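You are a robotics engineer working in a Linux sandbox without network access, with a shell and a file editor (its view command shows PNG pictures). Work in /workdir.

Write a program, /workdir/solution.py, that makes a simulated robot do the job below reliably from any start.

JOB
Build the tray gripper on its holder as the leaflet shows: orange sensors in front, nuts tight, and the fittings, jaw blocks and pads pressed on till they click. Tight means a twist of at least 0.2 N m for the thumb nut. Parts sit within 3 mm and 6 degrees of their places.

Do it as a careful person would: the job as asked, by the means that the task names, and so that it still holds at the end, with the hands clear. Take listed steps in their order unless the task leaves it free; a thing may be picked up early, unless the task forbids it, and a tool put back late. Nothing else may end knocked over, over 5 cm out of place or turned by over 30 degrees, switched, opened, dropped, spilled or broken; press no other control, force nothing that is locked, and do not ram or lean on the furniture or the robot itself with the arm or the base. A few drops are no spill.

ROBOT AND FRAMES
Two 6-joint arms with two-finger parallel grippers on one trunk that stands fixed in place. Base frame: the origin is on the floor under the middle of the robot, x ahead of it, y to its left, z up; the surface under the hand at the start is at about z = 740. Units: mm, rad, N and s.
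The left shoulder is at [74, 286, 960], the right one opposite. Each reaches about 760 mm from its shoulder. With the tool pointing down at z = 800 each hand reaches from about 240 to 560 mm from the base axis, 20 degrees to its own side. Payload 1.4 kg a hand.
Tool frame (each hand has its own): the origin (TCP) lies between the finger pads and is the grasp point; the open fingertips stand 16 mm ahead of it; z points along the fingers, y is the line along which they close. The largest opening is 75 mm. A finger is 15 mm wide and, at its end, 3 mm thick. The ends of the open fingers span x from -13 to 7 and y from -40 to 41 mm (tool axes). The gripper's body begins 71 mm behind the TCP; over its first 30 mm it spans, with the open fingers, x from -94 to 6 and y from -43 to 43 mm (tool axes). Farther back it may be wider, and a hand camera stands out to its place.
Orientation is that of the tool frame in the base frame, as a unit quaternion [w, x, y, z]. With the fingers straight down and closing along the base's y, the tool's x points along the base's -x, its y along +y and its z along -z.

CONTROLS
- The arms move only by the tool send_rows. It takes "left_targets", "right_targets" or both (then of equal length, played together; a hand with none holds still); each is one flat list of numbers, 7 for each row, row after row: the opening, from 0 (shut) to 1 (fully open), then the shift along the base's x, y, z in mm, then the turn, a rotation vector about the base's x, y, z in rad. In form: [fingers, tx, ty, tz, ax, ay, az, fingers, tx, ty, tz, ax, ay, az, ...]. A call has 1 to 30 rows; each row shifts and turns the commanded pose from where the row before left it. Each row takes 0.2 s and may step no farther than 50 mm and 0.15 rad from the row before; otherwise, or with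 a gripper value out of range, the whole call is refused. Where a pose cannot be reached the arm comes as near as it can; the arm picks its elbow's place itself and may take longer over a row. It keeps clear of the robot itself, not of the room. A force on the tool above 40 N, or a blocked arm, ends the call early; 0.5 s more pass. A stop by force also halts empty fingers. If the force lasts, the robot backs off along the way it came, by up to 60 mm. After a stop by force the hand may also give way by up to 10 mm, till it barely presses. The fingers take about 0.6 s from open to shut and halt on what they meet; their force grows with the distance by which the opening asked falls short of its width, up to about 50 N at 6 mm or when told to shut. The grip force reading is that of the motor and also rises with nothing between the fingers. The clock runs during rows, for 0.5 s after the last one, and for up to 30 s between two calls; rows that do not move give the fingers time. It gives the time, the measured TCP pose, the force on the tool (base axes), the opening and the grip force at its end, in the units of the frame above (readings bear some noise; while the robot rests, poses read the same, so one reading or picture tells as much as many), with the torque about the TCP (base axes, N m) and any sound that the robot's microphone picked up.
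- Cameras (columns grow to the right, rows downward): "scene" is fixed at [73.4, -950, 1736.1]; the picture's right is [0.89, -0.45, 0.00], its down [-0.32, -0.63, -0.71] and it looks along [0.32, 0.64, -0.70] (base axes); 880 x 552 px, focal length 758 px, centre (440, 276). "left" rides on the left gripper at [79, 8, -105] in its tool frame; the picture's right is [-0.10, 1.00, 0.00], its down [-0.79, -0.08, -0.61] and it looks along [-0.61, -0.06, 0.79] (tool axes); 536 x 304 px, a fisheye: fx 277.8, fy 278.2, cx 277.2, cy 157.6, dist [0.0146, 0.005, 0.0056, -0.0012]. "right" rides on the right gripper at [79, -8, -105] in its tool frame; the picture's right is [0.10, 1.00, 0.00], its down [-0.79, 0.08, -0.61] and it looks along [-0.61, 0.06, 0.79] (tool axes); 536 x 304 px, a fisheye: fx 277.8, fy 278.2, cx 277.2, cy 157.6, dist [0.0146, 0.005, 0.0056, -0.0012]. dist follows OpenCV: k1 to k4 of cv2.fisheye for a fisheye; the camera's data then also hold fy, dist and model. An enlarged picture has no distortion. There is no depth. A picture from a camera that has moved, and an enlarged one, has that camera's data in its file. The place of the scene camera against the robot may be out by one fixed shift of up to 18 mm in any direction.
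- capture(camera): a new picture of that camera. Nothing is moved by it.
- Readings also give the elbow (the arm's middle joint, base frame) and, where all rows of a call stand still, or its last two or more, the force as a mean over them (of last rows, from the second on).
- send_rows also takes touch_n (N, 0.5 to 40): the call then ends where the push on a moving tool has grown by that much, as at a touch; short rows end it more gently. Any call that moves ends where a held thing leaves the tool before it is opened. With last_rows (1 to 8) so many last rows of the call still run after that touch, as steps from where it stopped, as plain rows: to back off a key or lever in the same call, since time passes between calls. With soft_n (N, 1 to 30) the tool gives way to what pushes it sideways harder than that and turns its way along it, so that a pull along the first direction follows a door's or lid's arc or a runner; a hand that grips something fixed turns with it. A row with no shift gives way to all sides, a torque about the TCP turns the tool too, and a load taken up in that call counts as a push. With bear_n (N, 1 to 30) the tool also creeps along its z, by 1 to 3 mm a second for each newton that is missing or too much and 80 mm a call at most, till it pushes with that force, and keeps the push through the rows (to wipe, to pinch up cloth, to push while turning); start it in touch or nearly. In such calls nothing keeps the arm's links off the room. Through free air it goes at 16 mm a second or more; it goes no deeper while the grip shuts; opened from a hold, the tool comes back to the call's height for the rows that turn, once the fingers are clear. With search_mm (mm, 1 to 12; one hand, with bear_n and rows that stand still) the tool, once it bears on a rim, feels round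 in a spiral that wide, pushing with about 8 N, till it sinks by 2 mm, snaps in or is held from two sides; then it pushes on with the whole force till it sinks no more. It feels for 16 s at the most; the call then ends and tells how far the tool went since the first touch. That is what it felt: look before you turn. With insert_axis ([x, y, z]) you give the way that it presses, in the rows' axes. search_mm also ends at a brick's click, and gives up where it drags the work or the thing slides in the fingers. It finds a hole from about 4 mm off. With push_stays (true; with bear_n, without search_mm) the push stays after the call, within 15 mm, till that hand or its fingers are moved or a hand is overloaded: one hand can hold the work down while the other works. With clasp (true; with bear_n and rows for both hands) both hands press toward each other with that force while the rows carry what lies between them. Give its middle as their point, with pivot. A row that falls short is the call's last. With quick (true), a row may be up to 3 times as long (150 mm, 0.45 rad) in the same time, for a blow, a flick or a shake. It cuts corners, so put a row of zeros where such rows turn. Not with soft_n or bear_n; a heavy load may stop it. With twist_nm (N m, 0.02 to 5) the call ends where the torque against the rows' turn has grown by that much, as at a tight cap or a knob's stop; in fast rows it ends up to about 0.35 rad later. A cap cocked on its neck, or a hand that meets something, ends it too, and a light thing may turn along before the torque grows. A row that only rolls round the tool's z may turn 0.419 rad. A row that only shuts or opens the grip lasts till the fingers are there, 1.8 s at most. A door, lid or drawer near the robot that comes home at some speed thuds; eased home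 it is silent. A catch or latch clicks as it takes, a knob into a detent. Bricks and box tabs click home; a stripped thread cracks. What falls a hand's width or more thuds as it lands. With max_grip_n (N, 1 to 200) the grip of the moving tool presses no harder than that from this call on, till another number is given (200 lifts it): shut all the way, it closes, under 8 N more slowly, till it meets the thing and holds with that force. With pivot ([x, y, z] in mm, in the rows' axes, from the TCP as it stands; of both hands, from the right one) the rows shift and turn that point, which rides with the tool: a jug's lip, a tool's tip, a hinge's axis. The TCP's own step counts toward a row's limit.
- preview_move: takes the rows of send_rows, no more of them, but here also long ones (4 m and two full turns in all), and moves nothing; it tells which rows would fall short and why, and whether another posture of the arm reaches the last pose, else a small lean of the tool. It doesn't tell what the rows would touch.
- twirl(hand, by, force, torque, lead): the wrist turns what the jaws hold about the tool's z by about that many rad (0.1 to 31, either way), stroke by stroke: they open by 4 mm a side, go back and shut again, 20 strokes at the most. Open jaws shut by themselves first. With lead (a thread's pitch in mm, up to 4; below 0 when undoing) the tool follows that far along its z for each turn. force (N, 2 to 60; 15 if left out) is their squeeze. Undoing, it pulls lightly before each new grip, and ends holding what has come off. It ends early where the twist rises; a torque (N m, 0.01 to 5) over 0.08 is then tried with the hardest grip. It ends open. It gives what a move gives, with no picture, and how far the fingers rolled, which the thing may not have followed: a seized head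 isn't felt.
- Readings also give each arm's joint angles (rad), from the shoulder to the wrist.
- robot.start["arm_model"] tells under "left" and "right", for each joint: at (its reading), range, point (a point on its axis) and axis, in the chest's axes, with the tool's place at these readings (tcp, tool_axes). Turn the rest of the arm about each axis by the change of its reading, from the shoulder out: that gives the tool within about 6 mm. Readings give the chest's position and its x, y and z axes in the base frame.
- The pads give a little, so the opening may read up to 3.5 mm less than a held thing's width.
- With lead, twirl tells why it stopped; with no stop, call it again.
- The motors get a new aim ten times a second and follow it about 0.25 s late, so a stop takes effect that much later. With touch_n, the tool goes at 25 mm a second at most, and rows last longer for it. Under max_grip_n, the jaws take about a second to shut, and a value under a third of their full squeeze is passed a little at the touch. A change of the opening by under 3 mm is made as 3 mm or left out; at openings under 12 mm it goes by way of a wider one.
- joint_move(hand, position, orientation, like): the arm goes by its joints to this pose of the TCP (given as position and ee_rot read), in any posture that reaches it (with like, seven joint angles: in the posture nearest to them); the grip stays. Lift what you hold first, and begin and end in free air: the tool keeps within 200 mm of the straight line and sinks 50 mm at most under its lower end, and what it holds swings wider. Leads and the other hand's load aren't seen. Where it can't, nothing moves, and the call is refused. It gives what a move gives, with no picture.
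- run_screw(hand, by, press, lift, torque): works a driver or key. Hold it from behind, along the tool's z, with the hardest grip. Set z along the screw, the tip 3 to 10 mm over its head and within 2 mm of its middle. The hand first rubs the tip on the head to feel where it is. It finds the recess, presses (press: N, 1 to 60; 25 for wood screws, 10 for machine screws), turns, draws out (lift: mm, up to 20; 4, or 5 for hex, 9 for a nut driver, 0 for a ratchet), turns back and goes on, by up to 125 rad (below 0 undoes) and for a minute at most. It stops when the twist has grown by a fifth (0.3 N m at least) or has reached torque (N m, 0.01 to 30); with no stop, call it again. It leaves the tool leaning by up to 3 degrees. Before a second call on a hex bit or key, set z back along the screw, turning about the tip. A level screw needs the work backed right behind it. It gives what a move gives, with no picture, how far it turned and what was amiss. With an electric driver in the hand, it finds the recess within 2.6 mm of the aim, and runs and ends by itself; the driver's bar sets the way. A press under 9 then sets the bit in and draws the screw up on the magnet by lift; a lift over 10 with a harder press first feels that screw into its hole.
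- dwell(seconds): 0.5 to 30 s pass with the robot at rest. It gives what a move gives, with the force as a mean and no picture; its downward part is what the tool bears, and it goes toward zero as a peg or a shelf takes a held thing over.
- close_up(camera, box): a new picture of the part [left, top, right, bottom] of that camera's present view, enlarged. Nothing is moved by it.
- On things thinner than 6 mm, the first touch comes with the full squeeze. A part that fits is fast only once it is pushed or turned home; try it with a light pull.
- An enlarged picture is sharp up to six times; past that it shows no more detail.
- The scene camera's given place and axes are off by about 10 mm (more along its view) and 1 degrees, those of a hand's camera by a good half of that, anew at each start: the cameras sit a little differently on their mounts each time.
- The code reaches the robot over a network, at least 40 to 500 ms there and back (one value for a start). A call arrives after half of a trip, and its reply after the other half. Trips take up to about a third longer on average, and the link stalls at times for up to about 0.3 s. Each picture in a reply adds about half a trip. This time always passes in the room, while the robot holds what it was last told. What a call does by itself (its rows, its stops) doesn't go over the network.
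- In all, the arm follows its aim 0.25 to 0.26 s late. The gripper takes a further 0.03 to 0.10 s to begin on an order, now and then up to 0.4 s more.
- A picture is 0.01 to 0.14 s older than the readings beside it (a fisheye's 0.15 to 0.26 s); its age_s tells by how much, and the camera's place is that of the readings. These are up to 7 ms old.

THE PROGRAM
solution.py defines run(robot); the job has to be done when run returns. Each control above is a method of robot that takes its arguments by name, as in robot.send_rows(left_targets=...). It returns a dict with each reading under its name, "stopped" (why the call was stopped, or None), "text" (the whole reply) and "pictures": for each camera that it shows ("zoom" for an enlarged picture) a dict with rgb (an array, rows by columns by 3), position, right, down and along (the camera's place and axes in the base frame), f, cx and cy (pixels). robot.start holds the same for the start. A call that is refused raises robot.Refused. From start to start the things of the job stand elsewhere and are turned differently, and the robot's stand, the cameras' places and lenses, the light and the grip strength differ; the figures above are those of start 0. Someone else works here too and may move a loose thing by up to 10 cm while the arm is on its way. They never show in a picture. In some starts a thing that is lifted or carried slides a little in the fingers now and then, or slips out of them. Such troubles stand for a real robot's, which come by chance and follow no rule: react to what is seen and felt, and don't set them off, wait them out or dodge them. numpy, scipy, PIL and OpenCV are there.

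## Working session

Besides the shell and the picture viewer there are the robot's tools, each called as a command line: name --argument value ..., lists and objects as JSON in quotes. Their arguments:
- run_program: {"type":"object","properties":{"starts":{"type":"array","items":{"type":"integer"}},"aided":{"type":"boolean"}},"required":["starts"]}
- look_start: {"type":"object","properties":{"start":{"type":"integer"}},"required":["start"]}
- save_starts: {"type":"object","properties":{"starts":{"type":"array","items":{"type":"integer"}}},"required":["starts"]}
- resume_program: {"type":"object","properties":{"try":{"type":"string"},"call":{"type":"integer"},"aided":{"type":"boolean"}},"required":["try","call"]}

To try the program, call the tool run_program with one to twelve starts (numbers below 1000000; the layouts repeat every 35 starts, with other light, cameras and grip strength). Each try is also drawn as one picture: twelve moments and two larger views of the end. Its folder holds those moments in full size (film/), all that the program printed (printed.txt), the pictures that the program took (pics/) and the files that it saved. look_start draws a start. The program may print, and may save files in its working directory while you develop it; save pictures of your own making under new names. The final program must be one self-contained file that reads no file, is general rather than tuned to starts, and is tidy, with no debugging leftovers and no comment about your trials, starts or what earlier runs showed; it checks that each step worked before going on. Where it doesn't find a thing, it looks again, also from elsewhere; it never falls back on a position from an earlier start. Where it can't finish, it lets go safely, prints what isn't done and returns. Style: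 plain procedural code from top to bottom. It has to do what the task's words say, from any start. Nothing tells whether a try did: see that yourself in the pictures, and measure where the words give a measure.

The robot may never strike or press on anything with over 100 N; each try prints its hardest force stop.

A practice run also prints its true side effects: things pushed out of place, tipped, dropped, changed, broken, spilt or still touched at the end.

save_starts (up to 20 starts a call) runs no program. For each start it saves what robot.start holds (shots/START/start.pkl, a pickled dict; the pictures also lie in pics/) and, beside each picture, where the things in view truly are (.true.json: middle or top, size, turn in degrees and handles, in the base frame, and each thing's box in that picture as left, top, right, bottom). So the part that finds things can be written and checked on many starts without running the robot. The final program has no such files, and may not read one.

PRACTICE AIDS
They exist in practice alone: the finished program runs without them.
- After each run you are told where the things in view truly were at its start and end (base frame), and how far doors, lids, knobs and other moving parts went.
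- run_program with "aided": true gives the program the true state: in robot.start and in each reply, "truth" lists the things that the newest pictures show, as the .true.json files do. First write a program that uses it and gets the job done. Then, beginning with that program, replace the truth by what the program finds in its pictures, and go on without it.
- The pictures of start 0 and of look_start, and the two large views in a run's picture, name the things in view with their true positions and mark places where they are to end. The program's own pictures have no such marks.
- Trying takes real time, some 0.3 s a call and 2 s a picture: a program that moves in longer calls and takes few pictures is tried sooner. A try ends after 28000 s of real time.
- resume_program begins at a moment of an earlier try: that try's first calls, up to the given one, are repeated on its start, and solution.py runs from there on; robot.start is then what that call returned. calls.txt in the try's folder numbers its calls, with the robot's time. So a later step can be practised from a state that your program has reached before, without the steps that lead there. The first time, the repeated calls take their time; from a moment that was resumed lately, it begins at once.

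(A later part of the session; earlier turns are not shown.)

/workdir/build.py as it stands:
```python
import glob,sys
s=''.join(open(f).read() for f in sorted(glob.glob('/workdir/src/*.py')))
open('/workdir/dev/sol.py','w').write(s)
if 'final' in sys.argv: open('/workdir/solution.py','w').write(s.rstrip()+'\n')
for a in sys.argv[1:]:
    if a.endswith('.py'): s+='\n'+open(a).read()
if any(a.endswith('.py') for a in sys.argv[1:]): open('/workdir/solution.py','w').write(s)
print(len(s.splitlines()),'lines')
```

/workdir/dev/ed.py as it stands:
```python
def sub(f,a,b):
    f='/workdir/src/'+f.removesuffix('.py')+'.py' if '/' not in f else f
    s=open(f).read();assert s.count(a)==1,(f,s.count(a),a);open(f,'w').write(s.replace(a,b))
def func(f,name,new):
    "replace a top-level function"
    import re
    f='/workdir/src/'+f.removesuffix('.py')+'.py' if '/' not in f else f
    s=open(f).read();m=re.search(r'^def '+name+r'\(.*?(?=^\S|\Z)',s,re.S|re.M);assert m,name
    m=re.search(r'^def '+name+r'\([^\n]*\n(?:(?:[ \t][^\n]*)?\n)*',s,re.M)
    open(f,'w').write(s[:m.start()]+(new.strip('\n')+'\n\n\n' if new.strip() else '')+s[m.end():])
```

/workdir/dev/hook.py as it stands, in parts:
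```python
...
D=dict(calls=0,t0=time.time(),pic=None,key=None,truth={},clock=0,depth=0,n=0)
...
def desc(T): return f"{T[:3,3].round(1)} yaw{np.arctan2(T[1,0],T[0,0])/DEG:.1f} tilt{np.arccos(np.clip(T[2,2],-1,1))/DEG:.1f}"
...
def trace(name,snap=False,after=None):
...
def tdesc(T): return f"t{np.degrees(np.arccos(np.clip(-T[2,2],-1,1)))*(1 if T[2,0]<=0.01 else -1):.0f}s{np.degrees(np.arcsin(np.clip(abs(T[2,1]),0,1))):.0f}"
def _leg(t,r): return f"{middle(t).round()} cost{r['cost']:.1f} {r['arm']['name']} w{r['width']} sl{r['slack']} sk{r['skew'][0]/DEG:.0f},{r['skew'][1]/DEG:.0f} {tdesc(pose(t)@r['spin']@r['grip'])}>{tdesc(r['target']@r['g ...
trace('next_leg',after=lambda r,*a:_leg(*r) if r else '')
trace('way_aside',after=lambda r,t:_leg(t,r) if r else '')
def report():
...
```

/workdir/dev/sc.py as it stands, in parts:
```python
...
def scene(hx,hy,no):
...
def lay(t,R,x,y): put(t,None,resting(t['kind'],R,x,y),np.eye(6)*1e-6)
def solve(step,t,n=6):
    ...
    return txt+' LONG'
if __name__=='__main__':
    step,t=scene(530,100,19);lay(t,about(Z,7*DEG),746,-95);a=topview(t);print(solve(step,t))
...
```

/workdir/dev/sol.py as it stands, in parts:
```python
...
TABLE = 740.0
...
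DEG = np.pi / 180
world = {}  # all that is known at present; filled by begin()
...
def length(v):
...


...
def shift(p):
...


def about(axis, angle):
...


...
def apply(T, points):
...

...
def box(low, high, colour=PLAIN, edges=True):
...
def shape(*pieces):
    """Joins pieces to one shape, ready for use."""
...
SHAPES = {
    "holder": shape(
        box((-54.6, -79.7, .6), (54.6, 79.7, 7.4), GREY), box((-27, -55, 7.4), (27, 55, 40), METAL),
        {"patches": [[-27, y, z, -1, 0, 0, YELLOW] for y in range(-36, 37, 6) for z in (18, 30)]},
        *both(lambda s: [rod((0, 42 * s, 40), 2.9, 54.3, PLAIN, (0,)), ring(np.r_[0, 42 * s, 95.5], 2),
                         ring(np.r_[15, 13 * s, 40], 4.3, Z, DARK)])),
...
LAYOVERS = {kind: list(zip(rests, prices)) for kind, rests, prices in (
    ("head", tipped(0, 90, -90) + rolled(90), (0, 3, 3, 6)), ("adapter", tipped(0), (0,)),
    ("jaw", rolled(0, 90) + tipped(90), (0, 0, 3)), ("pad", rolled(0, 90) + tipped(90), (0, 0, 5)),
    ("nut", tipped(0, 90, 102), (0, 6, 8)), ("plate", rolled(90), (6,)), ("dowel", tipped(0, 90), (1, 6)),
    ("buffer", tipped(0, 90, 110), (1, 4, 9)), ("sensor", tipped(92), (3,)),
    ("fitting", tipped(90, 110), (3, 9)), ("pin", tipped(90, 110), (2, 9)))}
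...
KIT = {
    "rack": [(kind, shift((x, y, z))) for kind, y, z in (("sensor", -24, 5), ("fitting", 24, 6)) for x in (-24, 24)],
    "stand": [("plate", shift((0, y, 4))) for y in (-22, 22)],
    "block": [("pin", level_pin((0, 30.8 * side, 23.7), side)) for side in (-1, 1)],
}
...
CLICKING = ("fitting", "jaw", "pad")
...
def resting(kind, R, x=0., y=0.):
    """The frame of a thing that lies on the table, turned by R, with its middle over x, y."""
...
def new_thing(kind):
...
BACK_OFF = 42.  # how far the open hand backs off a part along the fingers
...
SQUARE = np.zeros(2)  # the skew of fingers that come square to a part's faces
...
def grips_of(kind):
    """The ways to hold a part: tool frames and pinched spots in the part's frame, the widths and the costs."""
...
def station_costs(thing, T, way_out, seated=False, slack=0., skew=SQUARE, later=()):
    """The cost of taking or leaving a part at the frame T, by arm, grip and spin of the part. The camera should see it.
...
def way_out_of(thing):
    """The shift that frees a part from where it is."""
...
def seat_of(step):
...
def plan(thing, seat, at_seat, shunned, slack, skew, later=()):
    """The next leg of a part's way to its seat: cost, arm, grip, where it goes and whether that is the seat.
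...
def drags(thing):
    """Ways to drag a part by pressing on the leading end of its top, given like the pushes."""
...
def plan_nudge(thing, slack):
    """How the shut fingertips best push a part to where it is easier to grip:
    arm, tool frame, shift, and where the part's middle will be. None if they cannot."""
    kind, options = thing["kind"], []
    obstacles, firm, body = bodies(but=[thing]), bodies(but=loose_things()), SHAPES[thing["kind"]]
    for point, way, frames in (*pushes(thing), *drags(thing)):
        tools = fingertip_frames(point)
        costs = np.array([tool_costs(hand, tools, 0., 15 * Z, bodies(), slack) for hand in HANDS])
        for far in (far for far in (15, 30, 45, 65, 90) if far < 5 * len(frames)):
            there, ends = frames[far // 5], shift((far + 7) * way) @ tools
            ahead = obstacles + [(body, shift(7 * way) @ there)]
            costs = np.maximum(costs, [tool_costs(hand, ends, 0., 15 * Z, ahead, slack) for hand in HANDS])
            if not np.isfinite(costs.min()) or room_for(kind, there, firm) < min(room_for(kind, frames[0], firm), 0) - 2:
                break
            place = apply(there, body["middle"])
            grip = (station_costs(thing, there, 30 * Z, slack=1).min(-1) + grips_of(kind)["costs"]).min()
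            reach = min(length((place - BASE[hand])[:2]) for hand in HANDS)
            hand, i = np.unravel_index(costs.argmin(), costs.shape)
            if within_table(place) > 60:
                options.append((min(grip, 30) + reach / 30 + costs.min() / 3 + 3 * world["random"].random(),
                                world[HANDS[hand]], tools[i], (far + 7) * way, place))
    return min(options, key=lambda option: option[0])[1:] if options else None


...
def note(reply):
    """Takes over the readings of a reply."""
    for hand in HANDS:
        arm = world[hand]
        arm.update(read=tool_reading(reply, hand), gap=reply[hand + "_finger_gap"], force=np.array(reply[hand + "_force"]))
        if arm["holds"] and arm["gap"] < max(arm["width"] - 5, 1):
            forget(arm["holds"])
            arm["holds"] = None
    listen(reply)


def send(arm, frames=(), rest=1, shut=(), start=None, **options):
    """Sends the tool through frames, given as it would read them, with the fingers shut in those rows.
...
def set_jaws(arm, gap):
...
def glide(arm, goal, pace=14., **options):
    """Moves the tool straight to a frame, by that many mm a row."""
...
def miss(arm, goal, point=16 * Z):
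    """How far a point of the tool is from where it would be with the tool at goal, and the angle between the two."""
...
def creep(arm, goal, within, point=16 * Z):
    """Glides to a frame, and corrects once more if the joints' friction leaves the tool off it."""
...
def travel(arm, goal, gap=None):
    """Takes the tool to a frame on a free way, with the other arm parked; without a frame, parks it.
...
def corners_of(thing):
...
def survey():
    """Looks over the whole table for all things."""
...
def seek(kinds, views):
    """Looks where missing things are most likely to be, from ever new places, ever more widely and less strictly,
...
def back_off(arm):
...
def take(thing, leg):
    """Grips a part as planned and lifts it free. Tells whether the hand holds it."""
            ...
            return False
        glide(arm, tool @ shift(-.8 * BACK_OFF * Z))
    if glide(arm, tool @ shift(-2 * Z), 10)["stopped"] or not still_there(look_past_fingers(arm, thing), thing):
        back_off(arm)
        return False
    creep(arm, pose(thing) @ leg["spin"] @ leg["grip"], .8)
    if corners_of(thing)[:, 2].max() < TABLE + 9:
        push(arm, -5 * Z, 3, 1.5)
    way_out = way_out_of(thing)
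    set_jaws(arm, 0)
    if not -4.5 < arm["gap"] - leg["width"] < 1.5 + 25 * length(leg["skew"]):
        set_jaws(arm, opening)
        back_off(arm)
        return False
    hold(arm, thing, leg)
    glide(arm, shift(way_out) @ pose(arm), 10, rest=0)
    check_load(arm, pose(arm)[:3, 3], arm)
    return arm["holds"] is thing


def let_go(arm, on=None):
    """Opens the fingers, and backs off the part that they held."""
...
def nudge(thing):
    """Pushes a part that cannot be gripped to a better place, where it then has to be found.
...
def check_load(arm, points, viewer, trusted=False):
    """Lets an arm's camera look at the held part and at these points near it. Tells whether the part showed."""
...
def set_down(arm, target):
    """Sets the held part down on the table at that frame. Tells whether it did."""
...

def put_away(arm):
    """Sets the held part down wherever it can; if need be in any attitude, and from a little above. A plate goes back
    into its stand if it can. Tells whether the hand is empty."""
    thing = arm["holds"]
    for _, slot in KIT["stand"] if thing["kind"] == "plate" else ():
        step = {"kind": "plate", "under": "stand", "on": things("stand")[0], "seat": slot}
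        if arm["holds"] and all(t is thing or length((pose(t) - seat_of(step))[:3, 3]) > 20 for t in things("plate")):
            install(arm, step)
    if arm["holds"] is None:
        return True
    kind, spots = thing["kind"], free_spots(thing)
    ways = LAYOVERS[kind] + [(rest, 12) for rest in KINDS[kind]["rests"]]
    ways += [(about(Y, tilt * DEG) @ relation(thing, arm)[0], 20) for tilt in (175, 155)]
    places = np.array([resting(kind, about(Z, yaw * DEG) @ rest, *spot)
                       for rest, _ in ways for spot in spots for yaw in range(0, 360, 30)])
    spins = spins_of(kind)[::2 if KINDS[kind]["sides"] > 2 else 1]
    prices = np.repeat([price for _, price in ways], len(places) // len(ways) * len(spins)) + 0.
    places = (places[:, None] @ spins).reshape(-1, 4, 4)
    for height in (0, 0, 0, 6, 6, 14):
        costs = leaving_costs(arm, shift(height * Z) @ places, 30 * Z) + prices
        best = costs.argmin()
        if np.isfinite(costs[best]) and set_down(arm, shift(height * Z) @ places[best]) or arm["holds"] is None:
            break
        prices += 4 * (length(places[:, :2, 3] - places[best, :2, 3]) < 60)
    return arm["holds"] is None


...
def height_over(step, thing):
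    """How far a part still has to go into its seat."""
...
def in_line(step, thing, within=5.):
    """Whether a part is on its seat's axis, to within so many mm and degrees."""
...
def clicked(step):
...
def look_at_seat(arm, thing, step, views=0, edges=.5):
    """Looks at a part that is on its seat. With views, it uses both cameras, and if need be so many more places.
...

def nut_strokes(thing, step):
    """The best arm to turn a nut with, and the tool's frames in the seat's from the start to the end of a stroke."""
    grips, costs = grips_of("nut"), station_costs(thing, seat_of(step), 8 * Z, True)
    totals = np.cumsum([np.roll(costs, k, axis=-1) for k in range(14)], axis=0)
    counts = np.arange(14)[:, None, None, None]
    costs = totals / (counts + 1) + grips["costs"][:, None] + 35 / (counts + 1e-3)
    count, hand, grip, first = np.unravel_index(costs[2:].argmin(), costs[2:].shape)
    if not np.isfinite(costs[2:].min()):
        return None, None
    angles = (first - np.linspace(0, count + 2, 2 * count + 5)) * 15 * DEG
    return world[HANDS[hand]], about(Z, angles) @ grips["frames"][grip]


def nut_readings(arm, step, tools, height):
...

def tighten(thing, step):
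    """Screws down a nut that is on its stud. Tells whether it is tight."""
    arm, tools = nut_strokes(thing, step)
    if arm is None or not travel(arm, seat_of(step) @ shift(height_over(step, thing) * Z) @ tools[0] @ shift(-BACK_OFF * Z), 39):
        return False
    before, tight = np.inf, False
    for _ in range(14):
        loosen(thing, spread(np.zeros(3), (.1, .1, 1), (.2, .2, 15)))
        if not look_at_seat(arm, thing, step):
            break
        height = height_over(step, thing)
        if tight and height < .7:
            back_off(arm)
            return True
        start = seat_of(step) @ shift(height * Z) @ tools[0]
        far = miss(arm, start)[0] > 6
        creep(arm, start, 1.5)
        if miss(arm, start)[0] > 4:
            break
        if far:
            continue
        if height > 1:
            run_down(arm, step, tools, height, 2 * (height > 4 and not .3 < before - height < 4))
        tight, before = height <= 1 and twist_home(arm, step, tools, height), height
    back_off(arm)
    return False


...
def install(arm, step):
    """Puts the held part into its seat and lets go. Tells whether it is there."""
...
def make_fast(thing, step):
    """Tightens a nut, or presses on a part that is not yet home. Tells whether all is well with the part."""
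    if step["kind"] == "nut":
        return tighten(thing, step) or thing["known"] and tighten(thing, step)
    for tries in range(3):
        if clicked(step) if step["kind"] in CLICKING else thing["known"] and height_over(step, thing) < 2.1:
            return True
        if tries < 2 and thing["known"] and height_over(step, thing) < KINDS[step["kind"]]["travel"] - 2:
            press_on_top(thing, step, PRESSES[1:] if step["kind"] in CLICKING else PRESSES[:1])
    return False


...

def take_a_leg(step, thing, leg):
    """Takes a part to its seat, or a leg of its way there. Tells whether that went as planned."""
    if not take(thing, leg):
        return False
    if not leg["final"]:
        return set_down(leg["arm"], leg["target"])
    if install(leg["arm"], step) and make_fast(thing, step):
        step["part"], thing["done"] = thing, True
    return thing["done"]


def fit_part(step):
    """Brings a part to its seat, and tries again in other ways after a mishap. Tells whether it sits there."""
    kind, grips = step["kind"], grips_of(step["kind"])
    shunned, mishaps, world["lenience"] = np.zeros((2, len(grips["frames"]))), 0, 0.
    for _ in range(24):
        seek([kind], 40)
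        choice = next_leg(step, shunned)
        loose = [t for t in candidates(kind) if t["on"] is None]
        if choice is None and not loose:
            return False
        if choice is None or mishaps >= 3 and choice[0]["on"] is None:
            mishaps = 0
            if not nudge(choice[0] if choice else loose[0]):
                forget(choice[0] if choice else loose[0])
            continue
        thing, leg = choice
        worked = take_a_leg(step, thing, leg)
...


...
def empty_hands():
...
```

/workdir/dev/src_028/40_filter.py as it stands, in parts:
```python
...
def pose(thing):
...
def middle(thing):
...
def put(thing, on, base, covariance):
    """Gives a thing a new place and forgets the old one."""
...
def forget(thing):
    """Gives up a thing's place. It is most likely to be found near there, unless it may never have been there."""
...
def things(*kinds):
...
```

```bash
cd /workdir/dev; grep -n "def forget" -A10 ../src/*.py | cut -d- -f2- ; grep -n "def loose_things" -A4 ../src/40_filter.py; cat > /tmp/p54.py <<'E'
from ed import *
# nuts
sub('80_work','''def nut_strokes(thing, step):
    """The best arm to turn a nut with, and the tool's frames in the seat's from the start to the end of a stroke."""
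    grips, costs = grips_of("nut"), station_costs(thing, seat_of(step), 8 * Z, True)
''','''def nut_strokes(thing, step, whim):
    """The best arm to turn a nut with, and the tool's frames in the seat's from the start to the end of a stroke.
    whim: by how much chance may change the costs of the arms and grips."""
    grips, costs = grips_of("nut"), station_costs(thing, seat_of(step), 8 * Z, True)
    costs += whim * world["random"].random(costs.shape[:2] + (1,))
''')
sub('80_work','''def tighten(thing, step):
    """Screws down a nut that is on its stud. Tells whether it is tight."""
    arm, tools = nut_strokes(thing, step)
    if arm is None or not travel(arm, seat_of(step) @ shift(height_over(step, thing) * Z) @ tools[0] @ shift(-BACK_OFF * Z), 39):
        return False
    before, tight = np.inf, False
''','''def reach_nut(arm, thing, step, tools):
    """Brings the open fingers round a nut in the middle of a stroke, where the arm has most room, and turns them back
    to its start. Tells whether they got there."""
    tools = tools[len(tools) // 2::-1]
    if not travel(arm, seat_of(step) @ shift(height_over(step, thing) * Z) @ tools[0] @ shift(-BACK_OFF * Z), 39):
        return False
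    if not look_at_seat(arm, thing, step):
        return False
    start = seat_of(step) @ shift(height_over(step, thing) * Z) @ tools[0]
    creep(arm, start, 1.5)
    if miss(arm, start)[0] > 4 or send(arm, nut_readings(arm, step, tools[1:], height_over(step, thing)))["stopped"]:
        back_off(arm)
        return False
    return True


def tighten(thing, step, whim):
    """Screws down a nut that is on its stud. Tells whether it is tight."""
    arm, tools = nut_strokes(thing, step, whim)
    if arm is None or not reach_nut(arm, thing, step, tools):
        return False
    before, tight = np.inf, False
''')
sub('80_work','''        return tighten(thing, step) or thing["known"] and tighten(thing, step)
    for tries in range(3):
        if clicked(step) if step["kind"] in CLICKING else thing["known"] and height_over(step, thing) < 2.1:
''','''        return any(tighten(thing, step, whim) for whim in (0, 2, 5, 10))
    for tries, near_enough in enumerate((1.5, 1.8, 2.1)):
        if clicked(step) if step["kind"] in CLICKING else thing["known"] and height_over(step, thing) < near_enough:
''')
sub('80_work','''    way_out = way_out_of(thing)
    set_jaws(arm, 0)
''','''    way_out, on = way_out_of(thing), thing["on"]
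    set_jaws(arm, 0)
''')
sub('80_work','''    glide(arm, shift(way_out) @ pose(arm), 10, rest=0)
    check_load(arm, pose(arm)[:3, 3], arm)
''','''    gently = {"touch_n": 18} if on and thing["kind"] == "nut" else {}
    if glide(arm, shift(way_out) @ pose(arm), 10, rest=0, **gently)["stopped"] and arm["holds"]:
        let_go(arm, on)
    check_load(arm, pose(arm)[:3, 3], arm)
''')
func('90_run','take_a_leg','''def take_a_leg(step, thing, leg):
    """Takes a part to its seat, or a leg of its way there. A nut that has caught its thread is only screwed on.
    Tells whether that went as planned."""
    if not (step["kind"] == "nut" and in_line(step, thing) and abs(height_over(step, thing)) < 5.3):
        if not take(thing, leg):
            return False
        if not leg["final"]:
            return set_down(leg["arm"], leg["target"])
        if not install(leg["arm"], step):
            return False
    if make_fast(thing, step):
        step["part"], thing["done"] = thing, True
    elif thing["known"]:
        thing["last"] = middle(thing)
    return thing["done"]
''')
# clearing the way
func('60_plan','way_aside','''def steps_to_come(kind):
    """The shapes and frames of the parts that are yet to be put on before the last one of a kind, and that one's seat."""
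    places = [(step, pose(things("holder")[0]) @ step["place"]) for step in world["steps"] if step["part"] is None]
    own = max((i for i, (step, _) in enumerate(places) if step["kind"] == kind), default=0)
    return [(SHAPES[step["kind"]], T) for step, T in places[:own]], places[own][1]


def leg_aside(thing, slack, more=()):
    """A leg to an open place on the table from which a part can still go to its seat when its turn comes, or None.
    more: further obstacles to keep away from."""
    later, seat = steps_to_come(thing["kind"])
    at_seat = station_costs(thing, seat, seat[:3, 2] * 25, True, 1, SQUARE, later)
    return plan(thing, seat, at_seat, 0, slack, SQUARE, [*later, *more])


def way_aside(thing):
    """A leg to an open place for a loose part that the growing assembly would hem in. None for any other."""
    later = steps_to_come(thing["kind"])[0]
    for slack in (0, 1) if later else ():
        now, then = ((station_costs(thing, pose(thing), 30 * Z, False, slack, SQUARE, more).min(-1)
                      + grips_of(thing["kind"])["costs"]).min() for more in ([], later))
        if then > now + 7:
            return leg_aside(thing, slack)
        if np.isfinite(then):
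            break
    return None


def in_the_way(thing):
    """The nearest part that rises beside another one and can be taken away, with its leg to an open place. Or None."""
    keep_free = [(shape(box((-70, -70, -20), (70, 70, 40), edges=False)), shift(middle(thing)))]
    others = [(length(corners_of(t)[:, :2] - middle(thing)[:2]).min(), t) for t in things(*LAYOVERS) if not t["done"]]
    for distance, other in sorted(others, key=lambda pair: pair[0]):
        if other is not thing and distance < 15 + corners_of(other)[:, 2].max() - TABLE:
            if leg := leg_aside(other, 0, keep_free) or leg_aside(other, 1, keep_free):
                return other, leg
    return None
''')
sub('90_run','''def fit_part(step):''','''def free_up(thing, known_to_be_there):
    """Does what it can for a part that cannot be gripped: pushes it, or takes a neighbour away, or looks for it anew."""
    if nudge(thing):
        return
    if choice := known_to_be_there and in_the_way(thing):
        if take(*choice):
            set_down(choice[1]["arm"], choice[1]["target"])
        empty_hands()
        seek([choice[0]["kind"]], 20)
    else:
        forget(thing)


def fit_part(step):''')
sub('90_run','''            mishaps = 0
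            if not nudge(choice[0] if choice else loose[0]):
                forget(choice[0] if choice else loose[0])
            continue
''','''            free_up(choice[0] if choice else loose[0], stuck % 3 > 0)
            mishaps, stuck = 0, stuck + 1
            continue
''')
sub('90_run','''shunned, mishaps, world["lenience"] = np.zeros((2, len(grips["frames"]))), 0, 0.''','''shunned, mishaps, stuck, world["lenience"] = np.zeros((2, len(grips["frames"]))), 0, 0, 0.''')
# tell of lost parts
sub('70_motion','''            forget(arm["holds"])
''','''            print(f"The {arm['holds']['kind']} has slipped out of the {hand} hand.")
            forget(arm["holds"])
''')
E
PYTHONPATH=.:$PYTHONPATH python3 /tmp/p54.py; cd ..; python3 build.py dev/hook.py; cd dev; cat > g7.py <<'E'
from sc import *
def solve2(step,t):
    txt=''
    for _ in range(3):
        r=solve(step,t);txt+=r
        if not r.endswith('NONE'): return txt
        t0=time.time();c=in_the_way(t)
        if not c: return txt+' STUCK'
        o,p=c;txt+=f" CLEAR {o['kind']} {p['arm']['name'][0]} c{p['cost']:.0f} sl{p['slack']} w{p['width']:.0f} {tdesc(pose(o)@p['spin']@p['grip'])}>{tdesc(p['target']@p['grip'])} {desc(p['target'])} {time.time()-t0:.0f}s";put(o,None,p['target'],np.eye(6)*1e-6)
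    return txt
if __name__=='__main__':
  for hx,hy in((530,-50),(530,100),(480,0),(430,150)):
    step,t=scene(hx,hy,11);lay(t,about(Z,(180+67-90)*DEG)@about(Y,90*DEG),hx+113,hy-165);print(hx,hy,solve2(step,t),flush=True)
E
python3 g7.py
```

```text
../src/40_filter.py:108:def forget(thing):
109-    """Gives up a thing's place. It is most likely to be found near there, unless it may never have been there."""
110-    thing.update(last=thing["last"] if thing["doubtful"] else middle(thing), known=False, doubtful=False, on=None, misses=0)
111-    world["unseen"] = np.ones(len(TABLE_GRID))
112-
113-
114-def loosen(thing, covariance):
115-    world["P"][thing["at"], thing["at"]] += covariance
116-
117-
118-def play(thing, along, around, point=None):
-
../src/50_vision.py:355:def forget_the_gone(pic):
356-    """Gives up the places of loose parts where the picture shows the bare table instead."""
357-    for thing in loose_things():
358-        C = relation(thing, pic["arm"]["camera"])[0]
359-        patches = in_view(pic, SHAPES[thing["kind"]], C, bodies(but=[thing]))[2]
360-        green = look_up(pic["colours"], 0, project(pic, apply(C, patches[:, :3])), GREEN)
361-        if thing.get("seen") != world["pictures"] and length(C[:3, 3]) < 400 and green.sum() > 2 + .45 * len(green):
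362-            forget(thing)
363-
364-
365-def table_points(pic, pixels, height=0.):
175:def loose_things():
176-    return [t for t in things() if t["on"] is None and t["kind"] not in FIXTURES]
177-
178-
179-def bodies(but=()):
2949 lines
530 -50  NONE STUCK
530 100  NONE CLEAR plate r c33 sl0 w64 t-55s0>t36s0 [451.4 294.1 742. ] yaw140.0 tilt90.0 0s NUDGE(r t36s0 [-67.  28.]->[ 0.  0. -0.] pred[-60.  25.   0.] 157.0 tilt90.0>-106.6 tilt90.0 6s) NUDGE(r t45s0 [-48.  20.]->[0. 0. 0.] pred[-42.  17.   0.] -106.6 tilt90.0>-109.4 tilt90.0 6s) NUDGE(r t36s0 [-67.  28.]->[0. 0. 0.] pred[-60.  25.   0.] -109.4 tilt90.0>-110.7 tilt90.0 6s) NUDGE(r t45s0 [-67.  28.]->[-38.  -1.  -0.] pred[-60.  25.   0.] -110.7 tilt90.0>62.6 tilt90.0 6s) NUDGE(r t36s0 [-97.   0.]->[-79. -12.   0.] pred[-90.   0.   0.] 62.6 tilt90.0>99.1 tilt90.0 7s) l[7 w16 t45s0 sl0 sk0,0] 37s
480 0  NUDGE(r t22s20 [ 14. -34.]->[-0. -0. -0.] pred[ 11. -28.   0.] 157.0 tilt90.0>65.9 tilt90.0 4s) NUDGE(r t27s19 [20.  8.]->[-0. -0. -0.] pred[14.  6.  0.] 65.9 tilt90.0>66.3 tilt90.0 4s) NUDGE(r t22s20 [ 14. -34.]->[-0. -0. -0.] pred[ 11. -28.   0.] 66.3 tilt90.0>66.6 tilt90.0 4s) NUDGE(r t22s20 [ 14. -34.]->[-0. -0.  0.] pred[ 11. -28.   0.] 66.6 tilt90.0>66.7 tilt90.0 4s) NUDGE(r t18s0 [-16.  16.]->[-0. -0. -0.] pred[-11.  11.   0.] 66.7 tilt90.0>66.7 tilt90.0 4s) NUDGE(r t18s0 [-16.  16.]->[-0. -0.  0.] pred[-11.  11.   0.] 66.7 tilt90.0>66.8 tilt90.0 4s) LONG
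430 150  l[28 w33 t-30s0 sl0.5 sk0,15] 1s
```

```bash
cd /workdir/dev; cat > g8.py <<'E'
from sc import *
for hx,hy in((530,-50),(530,0),(480,-50),(380,-50),(430,50)):
  step,t=scene(hx,hy,11);lay(t,about(Z,(180+67-90)*DEG)@about(Y,90*DEG),hx+113,hy-165)
  for o in things('plate'):
    g=grips_of('plate');txt=''
    for sl in(0,1,2):
        c=station_costs(o,pose(o),way_out_of(o),False,sl).min(-1)+g['costs'];txt+=f" sl{sl} "+str({round(w):round(float(c[:,g['widths']==w].min())) for w in set(g['widths']) if np.isfinite(c[:,g['widths']==w].min())})
    keep=[(shape(box((-70,-70,-20),(70,70,40),edges=False)),shift(middle(t)))]
    p=leg_aside(o,0,keep) or leg_aside(o,1,keep)
    print(hx,hy,middle(o).round(),txt,p and f"c{p['cost']:.0f} sl{p['slack']} w{p['width']:.0f} {tdesc(pose(o)@p['spin']@p['grip'])}>{tdesc(p['target']@p['grip'])}")
E
python3 g8.py; cat > e5.py <<'E'
D['pics']=110
trace('free_up');trace('in_the_way',after=lambda r,t:_leg(*r) if r else '')
trace('plan_nudge',after=lambda r,*a:f"{r[0]['name']} {tdesc(r[1])} tip {apply(r[1],16*Z).round()} way {r[2].round()} from {middle(a[0]).round()}" if r else '')
def main():
    global install,make_fast,pushes
    survey();H=things('holder')[0]
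    def install(arm,step): return put_away(arm)
    def make_fast(t,s): return True
    if pose(H)[1,3]>50:
        min(things('pad'),key=lambda t:middle(t)[0])['done']=True
        for kind in('pad','plate'):
            step=[s for s in world['steps'] if s['kind']==kind][0];step.update(on=H,seat=step['place']);fit_part(step)
    else:
        pushes=lambda t:[]
        for t in [min(things('buffer'),key=lambda t:middle(t)[2]),things('pad')[0],things('jaw')[0],things('nut')[0],max(things('buffer'),key=lambda t:middle(t)[2])]:
            m=middle(t);nudge(t);seek([t['kind']],8);print(t['kind'],m.round(),'want',t['last'] is not None and t['last'].round(),'got',middle(t).round())
E
cd ..; python3 build.py dev/hook.py dev/e5.py
```

```text
530 -50 [ 586. -288.  799.]  sl0 {4: 2, 9: 9} sl1 {4: 2, 9: 9} sl2 {4: 2, 9: 9} None
530 -50 [ 587. -246.  799.]  sl0 {4: 2} sl1 {4: 2} sl2 {4: 2} None
530 0 [ 586. -238.  799.]  sl0 {4: 2, 9: 8} sl1 {4: 2, 9: 8} sl2 {4: 2, 9: 8} None
530 0 [ 587. -196.  799.]  sl0 {4: 2} sl1 {4: 2} sl2 {4: 2} None
480 -50 [ 536. -288.  799.]  sl0 {64: 3, 10: 5, 4: 1, 9: 8} sl1 {64: 3, 10: 5, 4: 1, 9: 8} sl2 {64: 3, 10: 5, 4: 1, 9: 8} c36 sl0 w9 t-44s0>t45s0
480 -50 [ 537. -246.  799.]  sl0 {64: 3, 4: 1} sl1 {64: 3, 4: 1} sl2 {64: 3, 4: 1} c34 sl0 w64 t-46s0>t45s0
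380 -50 [ 436. -288.  799.]  sl0 {64: 3, 10: 5, 4: 1, 9: 8} sl1 {64: 3, 10: 5, 4: 1, 9: 8} sl2 {64: 3, 10: 5, 4: 1, 9: 8} c33 sl0 w10 t-53s0>t36s0
380 -50 [ 437. -246.  799.]  sl0 {64: 3, 4: 1} sl1 {64: 3, 4: 1} sl2 {64: 3, 4: 1} c33 sl0 w64 t-55s0>t36s0
430 50 [ 486. -188.  799.]  sl0 {64: 3, 10: 5, 4: 1, 9: 8} sl1 {64: 3, 10: 5, 4: 1, 9: 8} sl2 {64: 3, 10: 5, 4: 1, 9: 8} c26 sl0 w10 t-53s0>t36s0
430 50 [ 487. -146.  799.]  sl0 {64: 3, 4: 1} sl1 {64: 3, 4: 1} sl2 {64: 3, 4: 1, 9: 13} c27 sl0 w64 t-55s0>t36s0
2966 lines
```

run_program --starts '[22,24]' --aided true

```text
start 22: the program ran to its end; ended at 91 s after 55 calls; force stops 0; side effects: grip finger is still touched; picture: runs/031_start22/film.png
truly, at the start (base frame, mm): adapter plate middle [642.0, 61.0, 745.0], turned 83.0 degrees; gripper head middle [488.0, 446.0, 760.0], turned -101.0 degrees; dowel pin middle [616.0, 186.0, 755.0], turned 126.0 degrees; finger plate middle [590.0, -93.0, 799.0], turned -90.0 degrees; lock pin middle [535.0, -224.0, 764.0], turned 90.0 degrees; tray sensor middle [401.0, -204.0, 768.0], turned -90.0 degrees; rubber buffer middle [514.0, -336.0, 757.0], turned 138.0 degrees; dowel pin middle [388.0, -351.0, 755.0], turned 21.0 degrees; finger plate middle [590.0, -136.0, 799.0], turned -90.0 degrees; lock pin middle [535.0, -276.0, 764.0], turned 90.0 degrees; tray sensor middle [449.0, -204.0, 768.0], turned -90.0 degrees; rubber buffer middle [373.0, -83.0, 756.0], turned -135.0 degrees; thumb nut middle [462.0, 151.0, 747.0], turned -103.0 degrees; air fitting middle [401.0, -156.0, 763.0], turned -90.0 degrees; jaw block middle [547.0, 271.0, 756.0], turned -64.0 degrees; finger pad middle [746.0, -95.0, 749.0], turned 7.0 degrees
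truly, at the end (base frame, mm): adapter plate middle [642.0, 61.0, 745.0], turned 83.0 degrees; gripper head middle [488.0, 446.0, 760.0], turned -101.0 degrees; dowel pin middle [616.0, 186.0, 755.0], turned 126.0 degrees; finger plate middle [590.0, -93.0, 799.0], turned -90.0 degrees; lock pin middle [535.0, -224.0, 764.0], turned 90.0 degrees; tray sensor middle [401.0, -204.0, 768.0], turned -90.0 degrees; rubber buffer middle [514.0, -336.0, 757.0], turned 138.0 degrees; dowel pin middle [388.0, -351.0, 755.0], turned 21.0 degrees; finger plate middle [589.0, -136.0, 827.0], turned -90.0 degrees; lock pin middle [535.0, -276.0, 764.0], turned 90.0 degrees; tray sensor middle [449.0, -204.0, 768.0], turned -90.0 degrees; rubber buffer middle [373.0, -83.0, 756.0], turned -135.0 degrees; thumb nut middle [462.0, 151.0, 747.0], turned -103.0 degrees; air fitting middle [401.0, -156.0, 763.0], turned -90.0 degrees; jaw block middle [547.0, 271.0, 756.0], turned -64.0 degrees; finger pad middle [746.0, -95.0, 749.0], turned 7.0 degrees
1, in adjoint
    A[:3, :3], A[3:, 3:], A[:3, 3:] = R, R, np.cross(T[:3, 3], R.T).T
                                            ~~~~~~~~^^^^^^^^^^^^^^^
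    a = moveaxis(a, axisa, -1)
    source = normalize_axis_tuple(source, a.ndim, 'source')
    axis = tuple(normalize_axis_index(ax, ndim, argname) for ax in axis)
                ^^^^^^^^^^^^^^^^^^^^^^^^^^^^^^^^^^^^^^^^^^^^^^^^^^^^^^^^
RecursionError: maximum recursion depth exceeded

missing []
real 154 s, clock 91, calls 55, pics 27

start 24: the program ran to its end; ended at 201 s after 87 calls; force stops 0; side effects: none; picture: runs/031_start24/film.png
truly, at the start (base frame, mm): adapter plate middle [355.0, 62.0, 745.0], turned 165.0 degrees; gripper head middle [524.0, 84.0, 760.0], turned -10.0 degrees; dowel pin middle [447.0, -183.0, 755.0], turned -5.0 degrees; finger plate middle [540.0, -243.0, 799.0], turned -90.0 degrees; lock pin middle [485.0, -374.0, 764.0], turned 90.0 degrees; tray sensor middle [351.0, -354.0, 768.0], turned -90.0 degrees; rubber buffer middle [298.0, -475.0, 757.0], turned -76.0 degrees; dowel pin middle [462.0, -326.0, 755.0], turned 91.0 degrees; finger plate middle [540.0, -287.0, 799.0], turned -90.0 degrees; lock pin middle [485.0, -426.0, 764.0], turned 90.0 degrees; tray sensor middle [399.0, -354.0, 768.0], turned -90.0 degrees; rubber buffer middle [333.0, -453.0, 748.0], turned -173.0 degrees; thumb nut middle [402.0, -134.0, 747.0], turned -79.0 degrees; air fitting middle [351.0, -306.0, 763.0], turned -90.0 degrees; jaw block middle [532.0, 156.0, 756.0], turned -88.0 degrees; finger pad middle [637.0, -345.0, 749.0], turned 172.0 degrees
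truly, at the end (base frame, mm): adapter plate middle [355.0, 62.0, 745.0], turned 165.0 degrees; gripper head middle [524.0, 84.0, 760.0], turned -10.0 degrees; dowel pin middle [447.0, -183.0, 755.0], turned -5.0 degrees; finger plate middle [540.0, -243.0, 799.0], turned -90.0 degrees; lock pin middle [485.0, -374.0, 764.0], turned 90.0 degrees; tray sensor middle [351.0, -354.0, 768.0], turned -90.0 degrees; rubber buffer middle [309.0, -457.0, 748.0], turned -34.0 degrees; dowel pin middle [462.0, -326.0, 755.0], turned 91.0 degrees; finger plate middle [540.0, -287.0, 799.0], turned -90.0 degrees; lock pin middle [485.0, -426.0, 764.0], turned 90.0 degrees; tray sensor middle [399.0, -354.0, 768.0], turned -90.0 degrees; rubber buffer middle [342.0, -452.0, 748.0], turned -173.0 degrees; thumb nut middle [402.0, -134.0, 747.0], turned -79.0 degrees; air fitting middle [351.0, -306.0, 763.0], turned -90.0 degrees; jaw block middle [461.0, 178.0, 756.0], turned -100.0 degrees; finger pad middle [609.0, -343.0, 748.0], turned -155.0 degrees
buffer [ 335. -454.  748.] want [ 350. -454.  748.] got [ 343. -453.  748.]
pad [ 638. -346.  749.] want [ 548. -346.  749.] got [ 611. -345.  749.]
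jaw [535. 155. 756.] want [452. 190. 756.] got [464. 178. 756.]
nut [368. -45. 748.] want [ 304. -108.  748.] got [ 306. -100.  748.]
buffer [ 298. -475.  757.] want [ 322. -415.  757.] got [ 308. -457.  748.]
missing []
real 297 s, clock 199, calls 87, pics 39
```

```bash
cd /workdir; grep -v "  fit " runs/031_start22/log.txt | sed -n '/> fit_part/,$p' | cut -c1-230 | head -64; grep -n "def attach" -B1 -A14 src/40_filter.py;  grep -n "def put" -A14 src/40_filter.py
```

```text
  78.7 c29  > fit_part pad
  78.9 c29   > next_leg pad arr
  79.3 c29   < next_leg tuple [ 762. -223.  749.] cost9.4 right w16.0 sl1 sk12,15 t53s12>t54s0 final
  79.3 c29   > take pad leg
  79.3 c29    > travel right [ 692.7 -235.4  785.9] yaw-142.8 tilt126.7 46.68
  79.3 c29     > travel left None
  82.7 c30      send_ l n10 o75 [-107.8  -22.8   38.5]  -> t49.9 [293.0, 395.6, 1008.4] F [0.4, -1.0, 0.0] T [0.0, 0.04, -0.01] gap 74.9 0.1  
  82.7 c30     < travel True 
  83.7 c31     send_ r n1 o47 [0. 0. 0.]  -> t51.0 [285.2, -391.2, 1006.7] F [-0.6, 1.0, -0.4] T [0.02, -0.01, 0.02] gap 46.9 0.0  
  88.2 c32     send_ r n16 o47 [ 409.4  154.2 -227.1]  -> t55.0 [694.7, -236.5, 783.1] F [-1.4, 1.1, -0.7] T [0.01, 0.0, -0.03] gap 46.9 0.0  
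  88.2 c32    < travel True 
  90.3 c33    PIC 21 r zoom f981
  92.2 c34    send_ r n6 o47 [ 33.8   8.3 -24.2]  -> t57.7 [729.3, -229.8, 759.3] F [-2.9, -0.8, 0.5] T [0.03, -0.01, -0.01] gap 46.9 0.1  
  94.6 c35    PIC 22 r zoom f997
  96.1 c36    send_ r n2 o47 [-1.6  4.1  0.4]  -> t59.6 [728.1, -226.1, 758.6] F [-1.3, 0.2, 0.5] T [-0.02, 0.05, 0.01] gap 46.9 0.1  
  98.1 c37    send_ r n1 o0 [0. 0. 0.]  -> t60.9 [728.1, -225.8, 758.5] F [0.7, 0.1, 0.5] T [-0.01, 0.01, -0.01] gap 15.2 50.3  
 100.3 c38    send_ r n3 o0 [-0.1 -0.  30. ]  -> t62.3 [725.4, -225.5, 786.0] F [3.5, 0.4, -0.7] T [0.03, 0.03, -0.01] gap 15.2 50.0  
 100.3 c38    > check_load right [ 721.61 -225.82  788.14] right
 103.0 c39     PIC 23 r zoom f990
 103.0 c39    < check_load False 
 103.0 c39   < take True 
 103.0 c39   > put_away right
 103.1 c39    > set_down right [506. -36. 740.] yaw0.0 tilt0.0
 103.1 c39     > travel right [469.2 -36.  790.4] yaw180.0 tilt126.1
 116.0 c40      send_ r n30 o0 [-253.1  189.2    0.4]  -> t70.0 [472.1, -35.7, 788.3] F [-1.1, 0.4, -0.6] T [-0.01, 0.01, 0.01] gap 15.2 49.9  
 118.2 c41      send_ r n1 o0 [0. 0. 0.]  -> t71.0 [472.1, -35.7, 788.3] F [-0.5, -0.5, -0.4] T [0.03, 0.0, 0.01] gap 15.2 50.5  
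 118.2 c41     < travel True 
 118.2 c41     > check_load right [506. -36. 740.] right
 120.9 c42      PIC 24 r zoom f977
 121.1 c42     < check_load False 
 124.3 c43     send_ r n3 o0 [ -0.2  -2.3 -28. ]  -> t73.4 [471.7, -37.4, 760.5] F [0.2, 0.3, -0.1] T [0.0, 0.06, 0.01] gap 15.2 49.9  
 127.2 c44     send_ r n4 o0 [ 0.  0. -9.] {'touch_n': 4} -> t75.1 [474.6, -36.9, 756.3] F [0.1, 0.1, 0.4] T [0.03, 0.02, -0.01] gap 15.2 50.3 row 4: TOUCH 
 129.3 c45     send_ r n1 o26 [0. 0. 0.]  -> t76.2 [473.4, -37.1, 755.9] F [0.7, 0.2, -0.5] T [0.0, 0.0, 0.0] gap 26.4 0.1  
 131.1 c46     send_ r n5 o26 [-34.3  -0.4  24.1]  -> t78.0 [438.7, -36.4, 778.6] F [0.9, 0.4, -0.7] T [0.03, 0.01, 0.0] gap 26.4 0.1  
 131.1 c46    < set_down True 
 131.1 c46   < put_away True 
 131.1 c46  < fit_part True 
 131.1 c46  SNAP call 46
 131.1 c46  > fit_part plate
 132.1 c46   > next_leg plate arr
 132.3 c46   < next_leg tuple [ 592. -135.  799.] cost5.0 right w4.0 sl0 sk0,0 t45s1>t45s0 final
 132.3 c46   > take plate leg
 132.3 c46    > travel right [ 561.  -133.4  872. ] yaw-178.4 tilt134.9 14.0
 136.0 c47     send_ r n10 o14 [124.6 -99.1  89.1]  -> t81.9 [561.3, -136.1, 867.4] F [-1.7, -0.8, -0.1] T [0.0, 0.0, -0.02] gap 14.2 0.0  
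 136.0 c47    < travel True 
 138.5 c48    PIC 25 r zoom f769
 140.7 c49    send_ r n6 o14 [ 30.4  -0.8 -28.3]  -> t84.7 [593.2, -136.5, 840.9] F [-2.5, -0.6, 0.6] T [0.0, 0.0, -0.05] gap 14.2 0.0  
 143.1 c50    PIC 26 r zoom f665
 144.6 c51    send_ r n2 o14 [ 0.2 -0.8 -1.9]  -> t86.7 [593.4, -137.6, 839.7] F [-1.5, -0.2, 0.7] T [-0.01, -0.02, 0.02] gap 14.2 0.0  
 145.6 c52    send_ r n2 o14 [-0.2  1.1 -0.1]  -> t87.8 [593.9, -136.6, 838.9] F [-1.1, -0.3, -0.3] T [0.04, 0.01, 0.04] gap 14.2 0.2  
 148.2 c53    send_ r n1 o0 [0. 0. 0.]  -> t89.0 [594.1, -136.7, 838.9] F [1.5, 0.8, 1.1] T [0.02, 0.05, -0.01] gap 3.3 50.0  
 151.1 c54    send_ r n4 o0 [-0.   0.7 31.9]  -> t90.7 [593.3, -135.0, 867.9] F [0.2, -0.3, -1.3] T [0.0, 0.0, -0.01] gap 3.3 50.1  
 151.1 c54    > check_load right [ 590.91 -132.5   870.17] right
 153.8 c55     PIC 27 r zoom f643
 153.9 c55    < check_load True 
 153.9 c55   < take True 
 153.9 c55   > put_away right
 153.9 c55    > put_away right
 153.9 c55     > put_away right
 153.9 c55      > put_away right
 153.9 c55       > put_away right
 153.9 c55        > put_away right
 153.9 c55         > put_away right
 153.9 c55          > put_away right
97-
98:def attach(thing, on, spin=np.eye(4)):
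99-    """Lets a thing ride on something else, from where it is; spin moves its frame within its own symmetry."""
100-    base, H = relation(thing, on)
101-    A = np.eye(len(world["x"]))
102-    A[thing["at"]] = adjoint(inverse(spin)) @ H
103-    world["P"] = A @ world["P"] @ A.T
104-    world["x"][thing["at"]] = 0
105-    thing.update(on=on, base=base @ spin)
106-
107-
108-def forget(thing):
109-    """Gives up a thing's place. It is most likely to be found near there, unless it may never have been there."""
110-    thing.update(last=thing["last"] if thing["doubtful"] else middle(thing), known=False, doubtful=False, on=None, misses=0)
111-    world["unseen"] = np.ones(len(TABLE_GRID))
112-
90:def put(thing, on, base, covariance):
91-    """Gives a thing a new place and forgets the old one."""
92-    at = thing["at"]
93-    thing.update(on=on, base=base, known=True)
94-    world["x"][at], world["P"][at], world["P"][:, at] = 0, 0, 0
95-    world["P"][at, at] = covariance
96-
97-
98-def attach(thing, on, spin=np.eye(4)):
99-    """Lets a thing ride on something else, from where it is; spin moves its frame within its own symmetry."""
100-    base, H = relation(thing, on)
101-    A = np.eye(len(world["x"]))
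102-    A[thing["at"]] = adjoint(inverse(spin)) @ H
103-    world["P"] = A @ world["P"] @ A.T
104-    world["x"][thing["at"]] = 0
```

```bash
cd /workdir; grep -v "  fit " runs/031_start24/log.txt | sed -n '/> nudge/,$p' | grep "plan_nudge\|send_" | cut -c1-200 | sed -n 1,26p
```

```text
  70.4 c27   > plan_nudge buffer 1
  76.1 c27   < plan_nudge tuple right t9s0 tip [ 336. -460.  758.] way [22.  0.  0.] from [ 335. -454.  748.]
  83.0 c28     send_ l n12 o75 [ 11.3 206.6  17.6]  -> t51.2 [279.4, 388.1, 1006.6] F [-0.3, -0.4, 0.5] T [0.01, 0.02, 0.01] gap 75.0 0.0  
  85.2 c29    send_ r n1 o0 [0. 0. 0.]  -> t52.9 [295.1, -403.3, 1013.2] F [0.8, 0.0, 0.2] T [0.0, 0.0, 0.0] gap 0.0 46.3  
  88.8 c30    send_ r n18 o0 [  38.6  -57.2 -225.6]  -> t57.3 [332.8, -459.3, 789.5] F [-0.8, -0.2, -0.3] T [0.02, -0.03, -0.01] gap 0.0 46.0  
  92.4 c32   send_ r n2 o0 [  0.3  -3.1 -11.6]  -> t59.1 [332.8, -463.0, 777.5] F [0.2, -0.2, 1.5] T [0.05, 0.0, 0.0] gap 0.0 46.4  
  94.5 c33   send_ r n7 o0 [  0.   0. -12.] {'touch_n': 3} -> t60.9 [333.2, -462.5, 773.2] F [0.7, -1.6, 2.5] T [0.0, 0.03, 0.02] gap 0.0 45.9 row 5: TOUCH 
  97.0 c34   send_ r n6 o0 [22.  0. -8.]  -> t62.8 [356.4, -463.5, 765.8] F [0.6, 0.2, 0.4] T [0.04, 0.0, 0.03] gap 0.0 46.0  
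  99.0 c35   send_ r n3 o0 [ 0.1  0.3 24.9]  -> t64.1 [355.4, -462.0, 788.6] F [-0.7, -0.4, -0.8] T [-0.01, -0.02, 0.0] gap 0.0 46.1  
 103.3 c36    send_ r n18 o75 [-27.9 -28.   72.5]  -> t68.7 [327.7, -491.1, 863.8] F [-1.6, 1.4, 0.5] T [0.01, 0.02, 0.01] gap 74.9 0.0  
 109.4 c38   > plan_nudge pad 1
 112.8 c38   < plan_nudge tuple right t20s20 tip [ 638. -346.  760.] way [-97.   0.   0.] from [ 638. -346.  749.]
 117.4 c39    send_ r n1 o0 [0. 0. 0.]  -> t75.5 [327.9, -491.1, 863.1] F [0.1, -1.0, 0.1] T [-0.02, 0.0, 0.01] gap 0.0 45.5  
 122.4 c40    send_ r n19 o0 [304.  143.9 -71.4]  -> t80.0 [630.1, -346.8, 792.1] F [0.8, 0.2, -0.4] T [0.02, 0.01, 0.0] gap 0.0 46.3  
 126.1 c42   send_ r n2 o0 [  1.8  -2.  -11.9]  -> t81.9 [632.6, -349.0, 780.9] F [-1.8, -0.1, 0.2] T [0.01, 0.0, -0.01] gap 0.0 46.2  
 127.3 c43   send_ r n2 o0 [-1.  -0.4 -0.4]  -> t83.0 [631.0, -349.6, 778.1] F [1.5, -0.1, 0.3] T [0.02, 0.03, 0.0] gap 0.0 46.2  
 129.0 c44   send_ r n7 o0 [  0.   0. -12.] {'touch_n': 3} -> t84.5 [632.3, -348.5, 777.7] F [1.4, 0.0, 0.3] T [0.01, 0.02, 0.0] gap 0.0 46.0 row 4: TOUCH 
 134.6 c45   send_ r n21 o0 [-97.   0.  -8.]  -> t89.4 [534.4, -349.0, 769.3] F [1.6, -0.9, -1.4] T [-0.01, 0.0, 0.0] gap 0.0 46.0  
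 136.5 c46   send_ r n3 o0 [ 0.   0.1 25. ]  -> t90.8 [534.3, -348.3, 793.3] F [0.7, 0.7, -0.8] T [-0.01, -0.03, 0.0] gap 0.0 46.1  
 139.3 c47    send_ r n9 o75 [-55.3 -37.9  40.1]  -> t93.5 [479.7, -386.6, 835.9] F [-1.4, 0.4, 0.2] T [0.01, -0.01, 0.0] gap 75.0 0.1  
 172.0 c53   > plan_nudge jaw 1
 178.7 c53   < plan_nudge tuple left t9s0 tip [492. 153. 774.] way [-90.  37.   0.] from [535. 155. 756.]
 191.6 c54     send_ r n17 o75 [-186.3  -14.8  175.5]  -> t120.9 [293.9, -403.7, 1010.8] F [0.6, -1.0, 0.4] T [0.02, -0.01, -0.02] gap 75.0 0.1  
 193.5 c55    send_ l n1 o0 [0. 0. 0.]  -> t122.2 [279.4, 388.3, 1006.6] F [-0.3, -0.1, -0.1] T [0.01, -0.03, 0.03] gap 0.0 45.4  
 196.7 c56    send_ l n13 o0 [ 207.6 -229.5 -209. ]  -> t125.6 [486.1, 155.6, 796.4] F [-0.2, 0.7, 0.3] T [-0.03, 0.02, -0.02] gap 0.0 46.2  
 201.2 c58   send_ l n2 o0 [ 4.3  3.1 -6.7]  -> t127.5 [489.4, 160.0, 789.1] F [-0.8, 0.1, -0.2] T [-0.02, 0.01, 0.02] gap 0.0 46.3  
```

```bash
cd /workdir/dev; cat > /tmp/p55.py <<'E'
from ed import *
func('60_plan','leg_aside','''def leg_aside(thing, slack, more=(), direct=False):
    """A leg to an open place on the table from which a part can still go to its seat when its turn comes, or None.
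    more: further obstacles to keep away from. A direct leg may also lead to the seat itself."""
    later, seat = steps_to_come(thing["kind"])
    at_seat = station_costs(thing, seat, seat[:3, 2] * 25, True, 1, SQUARE, later)
    return plan(thing, seat, at_seat, 0, slack, SQUARE, [] if direct else [*later, *more])
''')
sub('60_plan','''    """The nearest part that rises beside another one and can be taken away, with its leg to an open place. Or None."""''','''    """The nearest part that rises beside another one and can be taken away, with its leg. Or None."""''')
sub('60_plan','''leg_aside(other, 0, keep_free) or leg_aside(other, 1, keep_free):''','''leg_aside(other, 0, keep_free) or leg_aside(other, 1, keep_free) or leg_aside(other, 1, direct=True):''')
sub('80_work','''def put_away(arm):
    """Sets the held part down wherever it can; if need be in any attitude, and from a little above. A plate goes back
    into its stand if it can. Tells whether the hand is empty."""
    thing = arm["holds"]
    for _, slot in KIT["stand"] if thing["kind"] == "plate" else ():''','''def put_away(arm, use_stand=True):
    """Sets the held part down wherever it can; if need be in any attitude, and from a little above. A plate goes back
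    into its stand if it may and can. Tells whether the hand is empty."""
    thing = arm["holds"]
    for _, slot in KIT["stand"] if thing["kind"] == "plate" and use_stand else ():''')
func('90_run','free_up','''def clear_round(thing):
    """Takes away a part that keeps the hands from another one. Tells whether there is one to try."""
    other, leg = in_the_way(thing) or (None, None)
    if leg and take(other, leg) and (leg["final"] or not set_down(leg["arm"], leg["target"])):
        if leg["arm"]["holds"] and put_away(leg["arm"], False) and other["known"]:
            forget(other)
        seek([other["kind"]], 20)
    return leg is not None


def free_up(thing, tries):
    """Does what it can for a part that cannot be gripped: pushes it, or takes a neighbour away, or looks for it anew."""
    if not (tries % 4 == 3 and clear_round(thing) or nudge(thing) or tries % 4 and clear_round(thing)):
        forget(thing)
''')
sub('90_run','stuck % 3 > 0)','stuck)')
sub('60_plan','''    for point, way, frames in (*pushes(thing), *drags(thing)):''','''    for price, (point, way, frames) in [(0, push) for push in pushes(thing)] + [(2, drag) for drag in drags(thing)]:''')
sub('60_plan','''options.append((min(grip, 30) + reach / 30''','''options.append((price + min(grip, 30) + reach / 30''')
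sub('60_plan','''"""How the shut fingertips best push a part''','''"""How the shut fingertips best push or drag a part''')
E
PYTHONPATH=.:$PYTHONPATH python3 /tmp/p55.py; cat > e5.py <<'E'
D['pics']=130
trace('free_up');trace('clear_round');trace('in_the_way',after=lambda r,t:_leg(*r) if r else '')
trace('plan_nudge',after=lambda r,*a:f"{r[0]['name']} {tdesc(r[1])} tip {apply(r[1],16*Z).round()} way {r[2].round()} from {middle(a[0]).round()} {desc(pose(a[0]))}" if r else '')
def main():
    global install,make_fast,pushes
    survey();H=things('holder')[0]
    def install(arm,step): return put_away(arm,False)
    def make_fast(t,s): return True
    def fit(kind):
        step=[s for s in world['steps'] if s['kind']==kind][0];step.update(on=H,seat=step['place']);fit_part(step)
    far=min(things('pad'),key=lambda t:abs(middle(t)[1]+95))
    fake=new_thing('buffer');world['things'].append(fake);put(fake,None,resting('buffer',np.eye(4),*(pose(H)[:2,3]+[113,-165])),np.eye(6)*1e-6);fake['done']=True
    clear_round(fake)
    if pose(H)[1,3]>50:
        put(fake,None,resting('buffer',np.eye(4),*(pose(H)[:2,3]+[113,-260])),np.eye(6)*1e-6);clear_round(fake);world['things'].remove(fake)
        for t in things('pad'): t['done']=t is not far
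        fit('pad')
    else:
        world['things'].remove(fake)
        for t in things('plate'): t['done']=t['on'] is not None
        fit('plate')
E
cd ..; python3 build.py dev/hook.py dev/e5.py
```

```text
2974 lines
```

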